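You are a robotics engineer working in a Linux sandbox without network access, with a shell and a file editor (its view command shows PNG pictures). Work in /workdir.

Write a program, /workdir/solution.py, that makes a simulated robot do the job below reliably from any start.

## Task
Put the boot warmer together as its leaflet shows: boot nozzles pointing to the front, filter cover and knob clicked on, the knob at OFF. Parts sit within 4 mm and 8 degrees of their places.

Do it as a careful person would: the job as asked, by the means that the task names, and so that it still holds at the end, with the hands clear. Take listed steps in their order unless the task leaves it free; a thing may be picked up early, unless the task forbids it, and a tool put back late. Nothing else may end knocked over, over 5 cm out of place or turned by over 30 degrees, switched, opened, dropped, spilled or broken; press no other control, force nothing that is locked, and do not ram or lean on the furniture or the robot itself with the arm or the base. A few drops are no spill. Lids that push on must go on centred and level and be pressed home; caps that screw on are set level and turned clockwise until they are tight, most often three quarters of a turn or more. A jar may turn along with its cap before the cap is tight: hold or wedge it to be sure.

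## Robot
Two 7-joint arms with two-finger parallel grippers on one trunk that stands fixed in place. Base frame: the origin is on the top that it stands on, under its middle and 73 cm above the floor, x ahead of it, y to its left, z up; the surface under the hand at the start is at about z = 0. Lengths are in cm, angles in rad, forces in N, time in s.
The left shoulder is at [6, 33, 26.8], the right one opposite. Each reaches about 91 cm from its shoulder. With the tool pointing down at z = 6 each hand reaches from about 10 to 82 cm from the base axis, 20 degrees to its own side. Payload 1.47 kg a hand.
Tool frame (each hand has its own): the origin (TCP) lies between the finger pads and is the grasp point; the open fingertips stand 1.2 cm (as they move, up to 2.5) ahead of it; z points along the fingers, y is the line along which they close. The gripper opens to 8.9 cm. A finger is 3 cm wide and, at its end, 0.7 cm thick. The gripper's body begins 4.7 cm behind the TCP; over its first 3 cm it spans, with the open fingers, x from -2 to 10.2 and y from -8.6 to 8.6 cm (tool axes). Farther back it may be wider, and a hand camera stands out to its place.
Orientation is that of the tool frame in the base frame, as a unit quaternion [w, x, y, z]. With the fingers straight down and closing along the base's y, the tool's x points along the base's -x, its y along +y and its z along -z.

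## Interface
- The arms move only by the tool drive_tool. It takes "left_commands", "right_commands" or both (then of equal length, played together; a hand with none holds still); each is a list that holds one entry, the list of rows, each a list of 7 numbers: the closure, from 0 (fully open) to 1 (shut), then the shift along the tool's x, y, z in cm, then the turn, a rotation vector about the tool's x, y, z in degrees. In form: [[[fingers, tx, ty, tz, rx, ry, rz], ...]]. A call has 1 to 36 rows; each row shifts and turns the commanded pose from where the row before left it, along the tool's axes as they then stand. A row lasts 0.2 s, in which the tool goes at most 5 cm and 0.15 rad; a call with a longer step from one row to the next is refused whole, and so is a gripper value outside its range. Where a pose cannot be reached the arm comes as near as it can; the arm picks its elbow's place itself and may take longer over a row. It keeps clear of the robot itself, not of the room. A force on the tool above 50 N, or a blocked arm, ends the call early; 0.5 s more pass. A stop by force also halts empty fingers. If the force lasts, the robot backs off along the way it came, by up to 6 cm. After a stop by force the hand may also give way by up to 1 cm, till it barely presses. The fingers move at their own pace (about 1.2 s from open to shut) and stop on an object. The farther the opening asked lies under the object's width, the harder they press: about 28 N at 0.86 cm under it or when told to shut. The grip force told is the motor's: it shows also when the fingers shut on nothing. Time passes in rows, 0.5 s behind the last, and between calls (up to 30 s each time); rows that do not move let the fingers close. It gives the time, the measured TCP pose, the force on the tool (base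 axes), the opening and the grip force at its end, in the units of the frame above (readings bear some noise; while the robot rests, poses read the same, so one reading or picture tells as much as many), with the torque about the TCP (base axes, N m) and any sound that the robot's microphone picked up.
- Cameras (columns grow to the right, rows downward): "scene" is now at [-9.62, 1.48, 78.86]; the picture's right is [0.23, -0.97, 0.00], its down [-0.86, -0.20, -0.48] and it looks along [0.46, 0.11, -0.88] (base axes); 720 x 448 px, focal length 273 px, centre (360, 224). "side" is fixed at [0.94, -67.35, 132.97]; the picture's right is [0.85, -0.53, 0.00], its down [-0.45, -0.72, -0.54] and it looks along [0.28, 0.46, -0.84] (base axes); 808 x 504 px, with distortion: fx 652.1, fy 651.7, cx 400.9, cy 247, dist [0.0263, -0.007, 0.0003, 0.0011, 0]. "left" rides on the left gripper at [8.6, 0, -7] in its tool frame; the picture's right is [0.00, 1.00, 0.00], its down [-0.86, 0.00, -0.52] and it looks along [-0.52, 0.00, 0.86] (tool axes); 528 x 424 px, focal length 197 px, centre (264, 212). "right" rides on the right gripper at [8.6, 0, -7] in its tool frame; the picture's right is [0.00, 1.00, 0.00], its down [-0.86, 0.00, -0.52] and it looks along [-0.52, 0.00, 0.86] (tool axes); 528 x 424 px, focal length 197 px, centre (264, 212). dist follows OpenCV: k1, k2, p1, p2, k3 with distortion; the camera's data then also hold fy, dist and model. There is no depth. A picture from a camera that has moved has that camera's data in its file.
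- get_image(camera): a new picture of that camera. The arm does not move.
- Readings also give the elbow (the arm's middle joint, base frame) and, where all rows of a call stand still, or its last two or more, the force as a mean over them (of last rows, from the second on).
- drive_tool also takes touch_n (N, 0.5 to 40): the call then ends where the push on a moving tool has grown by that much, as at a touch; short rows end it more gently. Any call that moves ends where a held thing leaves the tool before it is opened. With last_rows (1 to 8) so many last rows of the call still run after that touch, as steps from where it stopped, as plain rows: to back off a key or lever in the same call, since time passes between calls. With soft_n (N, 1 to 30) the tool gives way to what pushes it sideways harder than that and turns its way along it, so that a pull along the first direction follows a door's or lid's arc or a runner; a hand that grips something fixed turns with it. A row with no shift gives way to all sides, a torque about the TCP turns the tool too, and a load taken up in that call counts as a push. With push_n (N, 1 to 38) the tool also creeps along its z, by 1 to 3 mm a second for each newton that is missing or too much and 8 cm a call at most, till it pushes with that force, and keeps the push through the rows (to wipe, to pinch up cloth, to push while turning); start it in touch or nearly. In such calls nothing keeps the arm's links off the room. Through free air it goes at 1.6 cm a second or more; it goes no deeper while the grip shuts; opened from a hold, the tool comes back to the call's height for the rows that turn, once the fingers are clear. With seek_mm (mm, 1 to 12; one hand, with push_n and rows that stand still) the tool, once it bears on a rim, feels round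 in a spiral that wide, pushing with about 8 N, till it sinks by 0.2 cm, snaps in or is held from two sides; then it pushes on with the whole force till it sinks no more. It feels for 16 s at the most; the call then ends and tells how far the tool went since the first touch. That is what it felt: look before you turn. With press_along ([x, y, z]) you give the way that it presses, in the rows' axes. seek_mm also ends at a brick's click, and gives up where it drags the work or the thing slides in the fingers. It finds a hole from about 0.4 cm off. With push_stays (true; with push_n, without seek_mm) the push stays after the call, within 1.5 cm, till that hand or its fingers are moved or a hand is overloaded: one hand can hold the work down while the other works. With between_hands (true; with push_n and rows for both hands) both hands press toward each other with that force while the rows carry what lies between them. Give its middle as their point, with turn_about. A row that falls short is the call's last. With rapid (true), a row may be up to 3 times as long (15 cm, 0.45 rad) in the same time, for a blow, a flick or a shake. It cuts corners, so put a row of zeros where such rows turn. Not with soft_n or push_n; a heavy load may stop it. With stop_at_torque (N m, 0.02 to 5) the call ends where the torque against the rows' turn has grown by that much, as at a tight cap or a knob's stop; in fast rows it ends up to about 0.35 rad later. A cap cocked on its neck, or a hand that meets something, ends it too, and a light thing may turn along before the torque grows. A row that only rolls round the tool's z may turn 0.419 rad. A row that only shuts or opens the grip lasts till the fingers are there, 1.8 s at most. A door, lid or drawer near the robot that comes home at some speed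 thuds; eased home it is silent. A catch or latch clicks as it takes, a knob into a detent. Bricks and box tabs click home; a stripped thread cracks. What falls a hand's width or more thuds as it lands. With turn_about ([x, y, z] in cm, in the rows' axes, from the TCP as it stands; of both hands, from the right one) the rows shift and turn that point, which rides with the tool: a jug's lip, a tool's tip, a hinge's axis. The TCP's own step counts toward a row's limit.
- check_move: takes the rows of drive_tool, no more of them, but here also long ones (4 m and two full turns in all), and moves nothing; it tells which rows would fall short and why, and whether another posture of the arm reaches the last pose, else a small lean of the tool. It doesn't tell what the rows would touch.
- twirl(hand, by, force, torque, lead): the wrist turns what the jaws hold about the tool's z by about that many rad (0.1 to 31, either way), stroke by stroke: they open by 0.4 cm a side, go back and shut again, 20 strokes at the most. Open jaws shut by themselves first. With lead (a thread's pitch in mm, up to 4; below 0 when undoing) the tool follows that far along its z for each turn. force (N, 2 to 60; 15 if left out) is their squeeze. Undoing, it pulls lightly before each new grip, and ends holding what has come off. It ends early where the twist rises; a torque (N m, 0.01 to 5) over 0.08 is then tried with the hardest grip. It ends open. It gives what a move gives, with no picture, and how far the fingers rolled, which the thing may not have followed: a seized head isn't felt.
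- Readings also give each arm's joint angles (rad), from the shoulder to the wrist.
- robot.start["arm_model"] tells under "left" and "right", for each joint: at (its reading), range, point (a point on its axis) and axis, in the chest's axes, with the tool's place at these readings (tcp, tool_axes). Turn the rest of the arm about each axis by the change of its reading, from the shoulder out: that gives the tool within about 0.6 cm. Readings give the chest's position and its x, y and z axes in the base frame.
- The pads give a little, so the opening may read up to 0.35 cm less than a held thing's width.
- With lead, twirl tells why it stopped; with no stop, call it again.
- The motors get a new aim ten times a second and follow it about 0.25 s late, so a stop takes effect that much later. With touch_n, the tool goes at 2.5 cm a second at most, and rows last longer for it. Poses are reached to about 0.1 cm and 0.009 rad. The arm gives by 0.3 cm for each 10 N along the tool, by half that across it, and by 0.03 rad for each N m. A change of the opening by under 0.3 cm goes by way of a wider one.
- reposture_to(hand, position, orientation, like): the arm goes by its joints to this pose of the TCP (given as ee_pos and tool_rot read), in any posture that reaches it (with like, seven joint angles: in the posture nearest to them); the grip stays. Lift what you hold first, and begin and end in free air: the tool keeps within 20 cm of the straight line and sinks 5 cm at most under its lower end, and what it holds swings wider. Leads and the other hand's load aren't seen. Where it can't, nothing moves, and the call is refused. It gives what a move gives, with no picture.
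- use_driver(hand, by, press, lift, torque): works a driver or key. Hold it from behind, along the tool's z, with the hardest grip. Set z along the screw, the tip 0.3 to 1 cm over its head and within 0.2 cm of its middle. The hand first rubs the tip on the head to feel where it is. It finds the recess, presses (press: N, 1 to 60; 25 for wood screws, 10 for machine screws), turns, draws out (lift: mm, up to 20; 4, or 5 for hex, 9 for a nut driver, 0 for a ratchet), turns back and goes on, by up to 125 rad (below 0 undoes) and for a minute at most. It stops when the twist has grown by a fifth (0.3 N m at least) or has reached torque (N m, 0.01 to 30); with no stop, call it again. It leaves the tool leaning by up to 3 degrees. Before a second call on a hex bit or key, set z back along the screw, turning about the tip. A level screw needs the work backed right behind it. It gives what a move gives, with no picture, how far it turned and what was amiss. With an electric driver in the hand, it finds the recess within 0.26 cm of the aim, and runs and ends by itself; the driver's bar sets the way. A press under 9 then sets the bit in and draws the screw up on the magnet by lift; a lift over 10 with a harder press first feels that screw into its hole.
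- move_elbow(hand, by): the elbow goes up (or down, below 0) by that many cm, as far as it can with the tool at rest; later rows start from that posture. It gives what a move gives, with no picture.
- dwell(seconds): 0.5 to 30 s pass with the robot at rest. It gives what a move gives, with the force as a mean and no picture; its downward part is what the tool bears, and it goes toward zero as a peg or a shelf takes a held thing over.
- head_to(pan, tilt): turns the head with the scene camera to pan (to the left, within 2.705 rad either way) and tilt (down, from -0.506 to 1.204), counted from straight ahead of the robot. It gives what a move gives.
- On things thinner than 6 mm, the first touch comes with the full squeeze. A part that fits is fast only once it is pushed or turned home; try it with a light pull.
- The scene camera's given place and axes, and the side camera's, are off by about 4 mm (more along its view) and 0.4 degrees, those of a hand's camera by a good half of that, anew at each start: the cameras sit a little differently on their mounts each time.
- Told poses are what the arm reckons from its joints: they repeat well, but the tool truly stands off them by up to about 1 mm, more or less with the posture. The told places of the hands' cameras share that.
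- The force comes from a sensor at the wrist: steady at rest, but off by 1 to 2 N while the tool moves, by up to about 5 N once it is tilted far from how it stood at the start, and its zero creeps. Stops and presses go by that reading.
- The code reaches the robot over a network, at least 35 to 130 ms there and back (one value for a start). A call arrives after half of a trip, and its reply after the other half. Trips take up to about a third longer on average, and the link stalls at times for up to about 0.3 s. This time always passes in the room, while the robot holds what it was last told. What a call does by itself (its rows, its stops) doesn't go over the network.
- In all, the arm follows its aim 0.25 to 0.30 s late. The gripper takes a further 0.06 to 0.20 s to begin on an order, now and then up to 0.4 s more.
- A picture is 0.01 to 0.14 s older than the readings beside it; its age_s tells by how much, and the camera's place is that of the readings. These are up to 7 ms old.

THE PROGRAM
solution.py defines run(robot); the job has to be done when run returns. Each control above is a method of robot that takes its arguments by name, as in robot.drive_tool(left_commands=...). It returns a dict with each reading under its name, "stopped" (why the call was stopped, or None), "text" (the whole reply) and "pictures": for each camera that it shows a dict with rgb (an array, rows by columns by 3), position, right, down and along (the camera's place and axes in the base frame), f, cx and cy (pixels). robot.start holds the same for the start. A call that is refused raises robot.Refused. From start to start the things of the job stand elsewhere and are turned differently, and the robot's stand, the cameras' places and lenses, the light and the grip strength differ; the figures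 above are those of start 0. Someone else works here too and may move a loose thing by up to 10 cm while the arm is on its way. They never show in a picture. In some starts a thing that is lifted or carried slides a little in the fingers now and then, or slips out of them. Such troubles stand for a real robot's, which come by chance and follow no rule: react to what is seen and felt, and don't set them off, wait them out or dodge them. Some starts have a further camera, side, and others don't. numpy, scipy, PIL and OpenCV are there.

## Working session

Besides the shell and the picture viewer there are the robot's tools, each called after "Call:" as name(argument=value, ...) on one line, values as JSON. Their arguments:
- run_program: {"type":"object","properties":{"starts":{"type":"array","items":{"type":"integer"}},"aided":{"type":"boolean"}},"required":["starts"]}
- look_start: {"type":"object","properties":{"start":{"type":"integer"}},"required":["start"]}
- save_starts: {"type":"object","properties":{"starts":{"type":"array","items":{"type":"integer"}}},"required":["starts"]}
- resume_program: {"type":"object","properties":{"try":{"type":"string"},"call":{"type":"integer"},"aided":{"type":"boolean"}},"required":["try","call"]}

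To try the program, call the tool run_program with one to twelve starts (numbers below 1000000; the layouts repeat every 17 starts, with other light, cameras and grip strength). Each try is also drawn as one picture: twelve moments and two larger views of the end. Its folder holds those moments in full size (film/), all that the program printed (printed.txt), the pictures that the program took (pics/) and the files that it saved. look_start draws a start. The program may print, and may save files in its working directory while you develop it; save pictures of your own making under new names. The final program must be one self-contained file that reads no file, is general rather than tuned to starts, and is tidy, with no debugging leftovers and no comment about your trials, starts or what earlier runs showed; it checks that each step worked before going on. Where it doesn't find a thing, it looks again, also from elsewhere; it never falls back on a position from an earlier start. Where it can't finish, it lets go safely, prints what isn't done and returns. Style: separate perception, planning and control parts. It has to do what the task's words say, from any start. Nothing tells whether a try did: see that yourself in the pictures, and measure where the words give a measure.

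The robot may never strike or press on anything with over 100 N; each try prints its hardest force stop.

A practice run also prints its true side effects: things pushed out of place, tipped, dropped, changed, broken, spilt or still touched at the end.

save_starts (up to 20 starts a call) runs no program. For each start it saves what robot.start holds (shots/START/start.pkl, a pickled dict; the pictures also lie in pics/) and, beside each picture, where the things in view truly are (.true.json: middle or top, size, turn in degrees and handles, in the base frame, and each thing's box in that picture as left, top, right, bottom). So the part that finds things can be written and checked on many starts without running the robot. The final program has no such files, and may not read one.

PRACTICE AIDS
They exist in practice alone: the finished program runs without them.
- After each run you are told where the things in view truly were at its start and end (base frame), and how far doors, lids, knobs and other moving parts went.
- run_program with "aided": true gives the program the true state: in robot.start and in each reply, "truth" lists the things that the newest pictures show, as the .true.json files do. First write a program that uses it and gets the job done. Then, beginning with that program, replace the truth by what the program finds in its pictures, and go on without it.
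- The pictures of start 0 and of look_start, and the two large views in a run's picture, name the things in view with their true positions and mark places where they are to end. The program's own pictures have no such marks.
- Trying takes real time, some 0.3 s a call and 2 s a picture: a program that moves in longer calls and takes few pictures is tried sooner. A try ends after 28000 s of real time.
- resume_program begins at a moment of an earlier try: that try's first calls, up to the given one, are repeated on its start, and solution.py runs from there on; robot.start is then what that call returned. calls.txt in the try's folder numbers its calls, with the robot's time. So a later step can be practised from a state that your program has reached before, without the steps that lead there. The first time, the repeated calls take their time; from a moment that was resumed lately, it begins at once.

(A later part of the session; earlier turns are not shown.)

```bash
cd /workdir; ls -la . src dev data | head -100; wc -l src/*.py
```

```text
.:
total 80
drwxr-xr-x  9 agent agent  4096 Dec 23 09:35 .
drwxr-xr-x 22 root  root   4096 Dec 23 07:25 ..
drwxr-xr-x  2 agent agent  4096 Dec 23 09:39 data
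drwxr-xr-x  2 agent agent  4096 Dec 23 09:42 dev
drwxr-xr-x  2 agent agent  4096 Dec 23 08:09 pics
drwxr-xr-x 25 agent agent  4096 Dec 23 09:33 runs
drwxr-xr-x 19 agent agent  4096 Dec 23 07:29 shots
-rw-r--r--  1 agent agent   503 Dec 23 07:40 showtruth.py
-rw-r--r--  1 agent agent   516 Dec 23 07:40 showtruth2.py
-rw-r--r--  1 agent agent 34677 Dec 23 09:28 solution.py
drwxr-xr-x  2 agent agent  4096 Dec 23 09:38 src
drwxr-xr-x  3 agent agent  4096 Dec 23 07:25 start0

data:
total 250428
drwxr-xr-x 2 agent agent     4096 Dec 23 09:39 .
drwxr-xr-x 9 agent agent     4096 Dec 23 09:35 ..
-rw-r--r-- 1 agent agent    12899 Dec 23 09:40 calib.pkl
-rw-r--r-- 1 agent agent 29084983 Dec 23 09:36 cols.pkl
-rw-r--r-- 1 agent agent 12106379 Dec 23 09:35 survey0.pkl
-rw-r--r-- 1 agent agent 13450929 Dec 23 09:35 survey1.pkl
-rw-r--r-- 1 agent agent 13450767 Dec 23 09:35 survey10.pkl
-rw-r--r-- 1 agent agent 13450929 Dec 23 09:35 survey11.pkl
-rw-r--r-- 1 agent agent 13450767 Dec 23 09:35 survey12.pkl
-rw-r--r-- 1 agent agent 13451090 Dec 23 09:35 survey13.pkl
-rw-r--r-- 1 agent agent 13450929 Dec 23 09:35 survey14.pkl
-rw-r--r-- 1 agent agent 13450929 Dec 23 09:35 survey15.pkl
-rw-r--r-- 1 agent agent 13450929 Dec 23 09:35 survey16.pkl
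-rw-r--r-- 1 agent agent 13450929 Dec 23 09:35 survey2.pkl
-rw-r--r-- 1 agent agent 13451090 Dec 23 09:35 survey3.pkl
-rw-r--r-- 1 agent agent 13450929 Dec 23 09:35 survey4.pkl
-rw-r--r-- 1 agent agent 13450929 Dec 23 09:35 survey5.pkl
-rw-r--r-- 1 agent agent 13450910 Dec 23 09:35 survey6.pkl
-rw-r--r-- 1 agent agent 13450929 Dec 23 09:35 survey7.pkl
-rw-r--r-- 1 agent agent 13450929 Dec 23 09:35 survey8.pkl
-rw-r--r-- 1 agent agent 13451232 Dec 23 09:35 survey9.pkl

dev:
total 80
drwxr-xr-x 2 agent agent 4096 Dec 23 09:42 .
drwxr-xr-x 9 agent agent 4096 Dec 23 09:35 ..
-rw-r--r-- 1 agent agent  278 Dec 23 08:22 E_left0.pkl
-rw-r--r-- 1 agent agent 1969 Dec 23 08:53 chk_models.py
-rw-r--r-- 1 agent agent 3572 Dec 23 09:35 colstats.py
-rw-r--r-- 1 agent agent 4127 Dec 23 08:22 fitcore.py
-rw-r--r-- 1 agent agent 2068 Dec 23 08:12 kin.py
-rw-r--r-- 1 agent agent  442 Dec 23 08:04 leaf.py
-rw-r--r-- 1 agent agent 2819 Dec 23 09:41 load.py
-rw-r--r-- 1 agent agent 2540 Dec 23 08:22 measure_base.py
-rw-r--r-- 1 agent agent 6690 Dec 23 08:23 measure_parts.py
-rw-r--r-- 1 agent agent 1681 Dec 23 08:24 measure_pin.py
-rw-r--r-- 1 agent agent 2574 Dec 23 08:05 mini.py
-rw-r--r-- 1 agent agent  830 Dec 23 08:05 mont.py
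-rw-r--r-- 1 agent agent 1802 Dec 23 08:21 rect.py
-rw-r--r-- 1 agent agent 2086 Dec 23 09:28 survey_main.py
-rw-r--r-- 1 agent agent  968 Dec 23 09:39 t_base.py
-rw-r--r-- 1 agent agent 1345 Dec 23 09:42 t_parts.py

src:
total 80
drwxr-xr-x 2 agent agent  4096 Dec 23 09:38 .
drwxr-xr-x 9 agent agent  4096 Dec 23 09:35 ..
-rw-r--r-- 1 agent agent 10620 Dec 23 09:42 s00_geometry.py
-rw-r--r-- 1 agent agent  9462 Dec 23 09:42 s10_models.py
-rw-r--r-- 1 agent agent  5224 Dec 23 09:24 s15_arm.py
-rw-r--r-- 1 agent agent 26221 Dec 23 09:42 s20_perception.py
-rw-r--r-- 1 agent agent  3988 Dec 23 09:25 s30_planning.py
-rw-r--r-- 1 agent agent  4535 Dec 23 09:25 s40_control.py
  251 src/s00_geometry.py
  187 src/s10_models.py
   97 src/s15_arm.py
  514 src/s20_perception.py
   80 src/s30_planning.py
  101 src/s40_control.py
 1230 total
```

```bash
cd /workdir; cat src/s00_geometry.py src/s10_models.py
```

```text
"""Puts the boot warmer together in the order of its leaflet.

The file has five parts: geometry and models, perception, planning, control, and the job itself.
Lengths are in cm and forces in N. A pose is a 4 x 4 matrix in the robot's base frame.
"""
import itertools
from dataclasses import dataclass, field
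from functools import cached_property

import cv2
import numpy as np
from scipy import ndimage
from scipy.spatial import ConvexHull
from scipy.spatial.transform import Rotation

# ======================================================================================
# Geometry
# ======================================================================================

X, Y, Z = np.eye(3)
HANDS = ("left", "right")


def pose(rotation=None, position=(0, 0, 0)):
    T = np.eye(4)
    if rotation is not None:
        T[:3, :3] = rotation
    T[:3, 3] = position
    return T


def shift(x=0.0, y=0.0, z=0.0):
    return pose(None, (x, y, z))


def turn(axis, degrees):
    return pose(Rotation.from_rotvec(np.asarray(axis, float) * np.radians(degrees)).as_matrix())


def inverse(T):
    return pose(T[:3, :3].T, -T[:3, :3].T @ T[:3, 3])


def apply(T, points):
    return np.asarray(points, float) @ T[:3, :3].T + T[:3, 3]


def unit(v):
    return v / (np.linalg.norm(v, axis=-1, keepdims=True) + 1e-12)


def heading(direction):
    return np.degrees(np.arctan2(direction[1], direction[0]))


def rotation_vector(R):
    return Rotation.from_matrix(R).as_rotvec()


def nudge(T, twist, pivot):
    """T moved by twist[:3] and turned by the rotation vector twist[3:] about the pivot."""
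    R = Rotation.from_rotvec(twist[3:]).as_matrix()
    return pose(R, pivot + twist[:3] - R @ pivot) @ T


def twist_between(A, B, point=(0, 0, 0)):
    """The twist that takes pose A to pose B, measured at a point that rides with them."""
    return np.r_[apply(B, point) - apply(A, point), rotation_vector(B[:3, :3] @ A[:3, :3].T)]


def separation(A, B, point=(0, 0, 0)):
    """How far two poses lie apart, in cm and degrees."""
    twist = twist_between(A, B, point)
    return np.linalg.norm(twist[:3]), np.degrees(np.linalg.norm(twist[3:]))


def between(A, B, share):
    return nudge(A, share * twist_between(A, B), A[:3, 3])


def aligned(T, direction, target, pivot):
    """T turned about a point of its own by the least angle that lays one of its directions on the target."""
    now = T[:3, :3] @ direction
    axis = np.cross(now, target)
    angle = np.arctan2(np.linalg.norm(axis), now @ target)
    return nudge(T, np.r_[0, 0, 0, unit(axis) * angle], apply(T, pivot))


DOWN = turn(Y, 180)


class Boxes:
    """Oriented boxes, for tests of distance and of the line of sight."""

    def __init__(self, poses=(), halves=()):
        self.poses = np.array(poses, float).reshape(-1, 4, 4)
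        self.halves = np.array(halves, float).reshape(-1, 3)

    @classmethod
    def spanning(cls, *spans):
        """Boxes along the axes, each given as (x0, x1, y0, y1, z0, z1)."""
        spans = np.array(spans, float).reshape(-1, 3, 2)
        return cls([pose(None, s.mean(1)) for s in spans], np.abs(spans[:, :, 1] - spans[:, :, 0]) / 2)

    def __add__(self, other):
        return Boxes(np.concatenate([self.poses, other.poses]), np.concatenate([self.halves, other.halves]))

    def __len__(self):
        return len(self.halves)

    def __getitem__(self, which):
        return Boxes(self.poses[which], self.halves[which])

    def at(self, T):
        return Boxes(T @ self.poses, self.halves)

    def grown(self, by):
        return Boxes(self.poses, np.maximum(self.halves + by, 0.01))

    def _local(self, points):
        return (points[None] - self.poses[:, None, :3, 3]) @ self.poses[:, :3, :3]

    def distances(self, points):
        """Signed distances, boxes by points."""
        over = np.abs(self._local(points)) - self.halves[:, None]
        outside = np.maximum(over, 0)
        return np.sqrt(np.einsum("bpk,bpk->bp", outside, outside)) + np.minimum(over.max(2), 0)

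    def distance(self, points):
        """The signed distance from each point to the nearest box."""
        return self.distances(points).min(0) if len(self) else np.full(len(points), np.inf)

    def near(self, point, radius):
        return self[self.distances(np.asarray(point, float)[None])[:, 0] < radius]

    def hide(self, eye, points):
        """Which points are hidden from the eye."""
        return self.depth(eye, points - eye) < 1

    def depth(self, eye, rays):
        """After how many of its own lengths each ray from the eye meets a box."""
        depth = np.full(len(rays), np.inf)
        if not len(rays):
            return depth
        directions = unit(rays)
        offsets = self.poses[:, :3, 3] - eye
        spread = np.linalg.norm(self.halves, axis=1) / np.linalg.norm(offsets, axis=1)
        widest = np.where(spread < 1, np.sqrt(np.maximum(1 - spread ** 2, 0)), -1)
        box, ray = np.nonzero(unit(offsets) @ directions.T >= widest[:, None])
        origins = np.einsum("bk,bkj->bj", -offsets, self.poses[:, :3, :3])[box]
        local = np.einsum("pk,pkj->pj", rays[ray], self.poses[box, :3, :3]) + 1e-12
        a, b = (-self.halves[box] - origins) / local, (self.halves[box] - origins) / local
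        enter, leave = np.minimum(a, b).max(1), np.maximum(a, b).min(1)
        hit = (enter < leave) & (enter > 0)
        np.minimum.at(depth, ray[hit], enter[hit])
        return depth

    def corners(self):
        signs = np.array(list(itertools.product((-1, 1), repeat=3)))
        return (signs * self.halves[:, None]) @ self.poses[:, :3, :3].transpose(0, 2, 1) + self.poses[:, None, :3, 3]

    def surface(self, spacing):
        """Points spread over the faces."""
        points = []
        for T, half in zip(self.poses, self.halves):
            ticks = [np.linspace(-1, 1, int(np.ceil(2 * h / spacing)) + 1) for h in half]
            grid = np.stack(np.meshgrid(*ticks), -1).reshape(-1, 3)
            points.append(apply(T, grid[np.abs(grid).max(1) > 0.999] * half))
        return np.concatenate(points)

    def gaps(self, frames, others, limit):
        """How far these boxes, carried to each frame, stay from each of the others, up to a limit."""
        gaps = np.full((len(frames), len(others)), float(limit))
        if not len(self) or not gaps.size:
            return gaps
        poses = frames[:, None] @ self.poses
        rough = others.distances(poses[..., :3, 3].reshape(-1, 3)).reshape(len(others), len(frames), len(self))
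        k, n, m = np.nonzero(rough - np.linalg.norm(self.halves, axis=1) < limit)
        A, B = poses[n, m], others.poses[k]
        R = A[:, :3, :3].transpose(0, 2, 1) @ B[:, :3, :3]
        offset = (B[:, None, :3, 3] - A[:, None, :3, 3]) @ A[:, :3, :3]
        theirs = R.transpose(0, 2, 1)
        across = np.cross(np.eye(3)[None, :, None], theirs[:, None]).reshape(-1, 9, 3) + 1e-6 * X
        axes = np.concatenate([np.broadcast_to(np.eye(3), R.shape), theirs, unit(across)], 1)
        apart = (np.abs((axes * offset).sum(2)) - (np.abs(axes) * self.halves[m, None]).sum(2)
                 - (np.abs(axes @ R) * others.halves[k, None]).sum(2))
        np.minimum.at(gaps, (n, k), apart.max(1))
        return gaps

    def clearance(self, frames, others, limit=4.0):
        """How far these boxes, carried to each frame, stay from the nearest of the others."""
        chunks = np.array_split(frames, len(frames) // 100 + 1)
        return np.concatenate([self.gaps(chunk, others, limit).min(1, initial=limit) for chunk in chunks])


class Shape:
    """A skin over a stack of rounded rectangles, with dark patches on it.

    A ring is (z, half length in x, half length in y, corner radius, offset in x). The rings listed in
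    creases show as lines from inside the outline too. A patch is (middle, half side u, half side v),
    and faces along u x v.
    """

    def __init__(self, rings, creases=(), patches=(), steps=3):
        loops = [self._ring(steps, *ring) for ring in rings]
        n = len(loops[0])
        self.vertices = np.concatenate(loops + [[loops[0].mean(0), loops[-1].mean(0)]])
        last, faces = n * (len(loops) - 1), []
        for i in range(n):
            j = (i + 1) % n
            faces += [(last + n, j, i), (last + n + 1, last + i, last + j)]
            for k in range(0, last, n):
                faces += [(k + i, k + j, k + n + j), (k + i, k + n + j, k + n + i)]
        self.faces = np.array(faces)
        a, b, c = self.vertices[self.faces].transpose(1, 0, 2)
        self.normals = unit(np.cross(b - a, c - a))
        sides = {}
        for f, face in enumerate(faces):
            for i, j in zip(face, face[1:] + face[:1]):
                sides.setdefault((min(i, j), max(i, j)), [0, 0])[i > j] = f
        edges, pairs = np.array(list(sides)), np.array(list(sides.values()))
        ends, normals = self.vertices[edges], self.normals[pairs]
        bend = np.einsum("ij,ij->i", np.cross(normals[:, 0], normals[:, 1]), unit(ends[:, 1] - ends[:, 0]))
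        convex = bend > 1e-3
        self.edges, self.edge_normals = ends[convex], normals[convex]
        self.is_crease = ((edges[:, 0] // n == edges[:, 1] // n) & np.isin(edges[:, 0] // n, creases))[convex]
        outlines = [np.array(m) + np.array([[-1, -1], [1, -1], [1, 1], [-1, 1]]) @ np.array([u, v], float)
                    for m, u, v in patches]
        self.marks = np.array([(o[i], o[(i + 1) % 4]) for o in outlines for i in range(4)]).reshape(-1, 2, 3)
        self.mark_normals = np.array([unit(np.cross(u, v)) for _, u, v in patches for _ in range(4)]).reshape(-1, 3)
        self.middle = (self.vertices.min(0) + self.vertices.max(0)) / 2

    def hides(self, eye, points):
        """Which of its own points the shape hides from the eye."""
        corners = self.vertices[self.faces] - eye
        front = np.einsum("ij,ij->i", self.normals, corners[:, 0]) < 0
        corners, normals, rays = corners[front], self.normals[front], points - eye
        covered = rays @ normals.T - np.einsum("ij,ij->i", normals, corners[:, 0]) < -0.03
        for k in range(3):
            covered &= rays @ np.cross(corners[:, k], corners[:, k - 1]).T > 0
        return covered.any(1)

    @staticmethod
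    def _ring(steps, z, a, b, r, offset=0.0):
        angles = np.radians(np.linspace(0, 90, steps))
        points = []
        for k, (sx, sy) in enumerate(((1, 1), (-1, 1), (-1, -1), (1, -1))):
            for t in angles + k * np.pi / 2:
                points.append((offset + sx * (a - r + 1e-3) + r * np.cos(t), sy * (b - r + 1e-3) + r * np.sin(t), z))
        return np.array(points)


# ======================================================================================
# Models: the parts, the base, the things around them, and the hand
# ======================================================================================

PLUG = 2.2  # length of every square plug
BASE_TOP = 7.0
BOARD_TOP = 1.2


@dataclass
class Kind:
    """A kind of part. Its frame has the origin at the foot, and the base's axes once it is fitted.

    A grip is (closing axis, width, points of the part that may lie between the pads).
    """
    name: str
    colour: str
    shape: Shape
    boxes: Boxes
    symmetries: list
    grips: list
    mass_centre: tuple
    skin: np.ndarray = field(init=False)
    rests: list = field(init=False)

    def __post_init__(self):
        self.skin = self.boxes.grown(-0.15).surface(0.9)
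        self.rests = self._resting_poses()

    def _resting_poses(self):
        """The poses in which the part can lie on level ground, its middle over the origin."""
        vertices, rests = self.shape.vertices, []
        hull = ConvexHull(vertices)
        planes = hull.equations[np.unique(hull.equations.round(2), axis=0, return_index=True)[1]]
        for plane in sorted(planes, key=lambda p: p[2]):
            down = plane[:3]
            T = turn(X, 180) if down[2] > 0.999 else aligned(pose(), down, -Z, (0, 0, 0))
            foot = apply(T, vertices[vertices @ down + plane[3] > -0.06])[:, :2]
            margin = -(ConvexHull(foot, qhull_options="QJ").equations @ [*apply(T, self.mass_centre)[:2], 1]).max()
            known = any((R @ S)[2, :3] @ -down > 0.95 for R in rests for S in self.symmetries)
            if margin > 0.15 and not known:
                x, y, _ = apply(T, self.shape.middle)
                rests.append(shift(-x, -y, -apply(T, vertices)[:, 2].min()) @ T)
        return rests


def row_of(count, pitch, along, middle, u, v):
    return [(np.array(middle) + along * pitch * (i - (count - 1) / 2), u, v) for i in range(count)]


def plug_rings(half):
    return [(0, half - 0.08, half - 0.08, 0.12), (0.15, half, half, 0.12), (PLUG, half, half, 0.12)]


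def spins(count):
    return [turn(Z, 360 * k / count) for k in range(count)]


def tube(name, colour, half, plug, length):
    mouth = plug + 0.16
    shape = Shape(plug_rings(plug) + [(PLUG, half, half, 0.36), (length, half, half, 0.36),
                                      (length, mouth, mouth, 0.05), (length - PLUG, mouth, mouth, 0.05)],
                  creases=(3, 5))
    points = [(0, 0, length - depth) for depth in (1.6, 2.6, 3.8, 5.0, 6.2)]
    return Kind(name, colour, shape,
                Boxes.spanning((-half, half, -half, half, PLUG, length), (-plug, plug, -plug, plug, 0, PLUG)),
                spins(4), [(X, 2 * half, points), (Y, 2 * half, points)], (0, 0, length / 2))


BOOT_TUBE = tube("boot tube", "grey", 2.1, 1.69, 10.8)
GLOVE_TUBE = tube("glove tube", "teal", 1.5, 1.1, 9.6)
PADDLE = Kind(
    "glove paddle", "teal",
    Shape(plug_rings(1.1) + [(PLUG, 1.5, 1.5, 0.3), (2.75, 1.5, 1.5, 0.3), (4.8, 0.9, 2.6, 0.85),
                             (8.0, 0.9, 2.6, 0.85), (9.0, 0.8, 2.1, 0.75), (9.5, 0.52, 1.07, 0.45)],
          creases=(3,), steps=4,
          patches=[p for s in (1, -1) for p in row_of(4, 0.8, Z, (s * 0.91, 0, 6.4), (0, s * 1.4, 0), (0, 0, 0.16))]),
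    Boxes.spanning((-0.9, 0.9, -2.6, 2.6, 4.2, 8.7), (-0.8, 0.8, -1.8, 1.8, 8.7, 9.5),
                   (-1.4, 1.4, -1.7, 1.7, PLUG, 4.2), (-1.1, 1.1, -1.1, 1.1, 0, PLUG)),
    spins(2),
    [(X, 1.8, [(0, y, z) for z in (7.6, 6.6) for y in (0, 0.8, -0.8)]), (Y, 5.2, [(0, 0, 7.2), (0, 0, 6.2)]),
     (X, 2.2, [(0, 0, 0.6)]), (Y, 2.2, [(0, 0, 0.6)])],
    (0, 0, 4.9))
NOZZLE = Kind(
    "boot nozzle", "orange",
    Shape(plug_rings(1.69) + [(PLUG, 2.1, 2.1, 0.3), (3.46, 2.1, 2.1, 0.3), (4.6, 4.46, 2.3, 2.2, -1.6),
                              (5.72, 4.7, 2.3, 2.25, -1.95), (6.52, 4.44, 2.06, 2.0, -1.78),
                              (7.0, 3.3, 1.22, 1.1, -1.83)],
          creases=(3,), steps=5, patches=row_of(5, 1.1, X, (-1.84, 0, 7.01), (0.2, 0, 0), (0, 0.7, 0))),
    Boxes.spanning((-5.2, 2.0, -2.3, 2.3, 4.1, 7.0), (-6.6, 2.8, -1.5, 1.5, 4.4, 6.7),
                   (-2.1, 2.1, -2.1, 2.1, PLUG, 4.1), (-1.7, 1.7, -1.7, 1.7, 0, PLUG)),
    spins(1),
    [(Y, 4.6, [(-0.6, 0, 5.4), (-1.8, 0, 5.4), (-3.0, 0, 5.4), (-0.4, 0, 4.4)]), (Z, 7.0, [(-0.3, 0, 3.5)])],
    (-1.0, 0, 4.1))
FILTER = Kind(
    "air filter", "white",
    Shape([(0, 0.7, 3.3, 0.07), (5, 0.7, 3.3, 0.07)], creases=(0, 1),
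          patches=[p for s in (1, -1) for p in row_of(7, 0.8, Y, (s * 0.71, 0, 2.5), (0, s * 0.28, 0), (0, 0, 1.9))]),
    Boxes.spanning((-0.7, 0.7, -3.3, 3.3, 0, 5)),
    spins(2) + [shift(z=5) @ turn(axis, 180) for axis in (X, Y)],
    [(X, 1.4, [(0, y, z) for z in (4.55, 0.45) for y in (0, 1.5, -1.5)] + [(0, y, 2.5) for y in (2.3, -2.3)]),
     (Y, 6.6, [(0, 0, z) for z in (4.4, 2.5, 0.6)]), (Z, 5.0, [(0, y, 2.5) for y in (0, 2, -2)])],
    (0, 0, 2.5))
COVER = Kind(
    "filter cover", "orange",
    Shape([(1.9, 1.12, 3.8, 0.02), (0, 1.12, 3.8, 0.02), (0, 1.5, 4.1, 0.28), (2.0, 1.5, 4.1, 0.28),
           (2.2, 1.3, 3.9, 0.15)],
          creases=(1, 2), patches=row_of(7, 0.9, Y, (0, 0, 2.21), (0.8, 0, 0), (0, 0.2, 0))),
    Boxes.spanning((-1.5, 1.5, -4.1, 4.1, 0, 2.2)),
    spins(2),
    [(X, 3.0, [(0, y, 1.3) for y in (0, 1.5, -1.5, 3, -3)]), (Y, 8.2, [(0, 0, 1.3)]),
     (Z, 2.2, [(0, y, 1.1) for y in (0, 3, -3)])],
    (0, 0, 1.3))
KNOB = Kind(
    "timer knob", "white",
    Shape([(z, r, r, r) for z, r in ((1.2, 0.4), (0, 0.4), (0, 1.55), (0.28, 1.55), (0.36, 1.33), (1.87, 1.29))],
          creases=(1, 5), steps=5),
    Boxes([turn(Z, a) @ shift(z=0.95) for a in (0, 45, 90, 135)], [(1.45, 0.6, 0.95)] * 4),
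    spins(24),
    [(turn(Z, a)[:3, 0], 3.1, [(0, 0, 1.1)]) for a in range(0, 180, 15)],
    (0, 0, 0.9))
TROUGH = Kind(
    "drip trough", "grey",
    Shape([(0, 2.17, 8.97, 0.4), (2.4, 2.2, 9.0, 0.4), (2.4, 1.93, 8.73, 0.2), (0.3, 1.9, 8.7, 0.2)], creases=(2,)),
    Boxes.spanning((-2.2, 2.2, -9, 9, 0, 2.4)),
    spins(2),
    [(X, 4.4, [(0, y, 1.7) for y in (0, 2, -2, 4, -4, 6.5, -6.5)]), (Z, 2.4, [(0, y, 1.2) for y in (0, 4, -4)])],
    (0, 0, 1.0))
STOCK = [(NOZZLE, 2), (COVER, 1), (PADDLE, 2), (GLOVE_TUBE, 2), (FILTER, 1), (KNOB, 1), (TROUGH, 1), (BOOT_TUBE, 4)]

# The base's frame lies under its middle: x toward its back, y to the left as seen from its front.
BOOT_SOCKETS = [(6.6, 5.2), (6.6, -5.2)]
GLOVE_SOCKETS = [(1.0, 12.2), (1.0, -12.2)]
FILTER_SLOT, KNOB_PIN, TROUGH_RECESS = (-0.5, 4.2), (-0.5, -5.2), (-6.8, 0.0)
BASE = Shape([(0, 10, 15, 1.2), (BASE_TOP, 10, 15, 1.2)], creases=(1,), steps=4,
             patches=[((*at, BASE_TOP), (a, 0, 0), (0, b, 0)) for at, a, b in
                      [(s, 1.74, 1.74) for s in BOOT_SOCKETS] + [(s, 1.14, 1.14) for s in GLOVE_SOCKETS]
                      + [(TROUGH_RECESS, 2.29, 9.09)]])
BASE_BOXES = Boxes.spanning((-10, 10, -15, 15, 0, BASE_TOP))
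BASE_FITTINGS = Boxes.spanning((-1.6, 0.6, 0.5, 7.9, 7, 7.4), (-0.9, -0.1, -5.6, -4.8, 7, 8.1))

BOARD = Shape([(0, 16.5, 44, 0.05), (BOARD_TOP, 16.5, 44, 0.05)])
BOARD_BOXES = Boxes.spanning((-16.5, 16.5, -44, 44, 0, BOARD_TOP))
CRADLES = Boxes([shift(x, side * y, 2.0) for side in (1, -1) for x, y in ((1.1, 22.5), (1.1, 30.5), (2.1, 39.0))],
                [(half, half, 0.8) for _ in range(2) for half in (1.7, 1.7, 2.3)])

# The leaflet is a panel that leans back on a stand. Its frame lies under the panel's lower edge.
LEAFLET_PANEL = shift(z=0.6) @ turn(Y, 30)
LEAFLET = Shape([(0, 0.1, 21, 0.02), (30, 0.1, 21, 0.02)], creases=(1,))
LEAFLET_BOXES = (Boxes.spanning((-0.1, 0.5, -21, 21, 0, 30)).at(LEAFLET_PANEL)
                 + Boxes.spanning((0, 19.3, -21, 21, 0, 0.6), (6, 19.3, -19, 19, 0, 9), (12, 19.3, -19, 19, 9, 20)))

# The robot's own fixed parts: the columns of the arms and the camera mast between them.
COLUMNS = Boxes([shift(6, y, z) @ turn(Z, a) for y in (33, -33) for z in (13, 0.6) for a in (0, 45, 90, 135)],
                [half for _ in range(2) for half in [(4.9, 2.1, 13)] * 4 + [(6.3, 2.6, 0.6)] * 4])
MAST = (Boxes.spanning((-5, 5, -5, 5, 0, 6), (-12, 6, -4, 4, 6, 13))
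        + Boxes.spanning((-2, 2, -2, 2, 0, 75)).at(shift(z=12) @ turn(Y, -14)))

OPEN_GAP = 8.89
CAMERA_MOUNT = pose(Rotation.from_matrix(np.array([[0, 1, 0], [-0.8557, 0, -0.5175], [-0.5175, 0, 0.8557]]).T)
                    .as_matrix(), (8.6, 0, -7))


def fingertip(gap):
    """How far the fingertips stand ahead of the TCP; the fingers swing on links 5.5 cm long."""
    return np.sqrt(5.5 ** 2 - (gap / 2 - 0.9) ** 2) - 3.0


def finger_boxes(gap):
    tip, g = fingertip(gap), gap / 2
    steps = [(1.6, 0.75, 0.7, 0), (1.6, 1.25, 3.6, 0.7), (1.5, 2.4, 5.0, 3.6), (1.5, 3.7, 7.0, 5.0)]
    return Boxes.spanning(*[(-half, half, s * g, s * (g + thick), tip - a, tip - b)
                            for s in (1, -1) for half, thick, a, b in steps])


def palm_boxes(gap):
    wide = max(gap / 2 + 3.9, 5.0)
    return (Boxes.spanning((-1.5, 1.5, -wide, wide, -9.5, -4.7), (-2.1, 2.1, -4, 4, -7.7, -4.7),
                           (-3.2, 3.2, -5, 5, -11, -7.7), (-3.9, 3.9, -4.3, 4.3, -15, -11))
            + Boxes.spanning((-1.5, 1.5, -1.5, 1.5, -3.3, -0.1)).at(CAMERA_MOUNT)
            + Boxes.spanning((-0.6, 0.6, -0.6, 0.6, 0, 9)).at(shift(9, 0, -9) @ turn(Y, -135)))


def hand_boxes(gap):
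    return finger_boxes(gap) + palm_boxes(gap)
```

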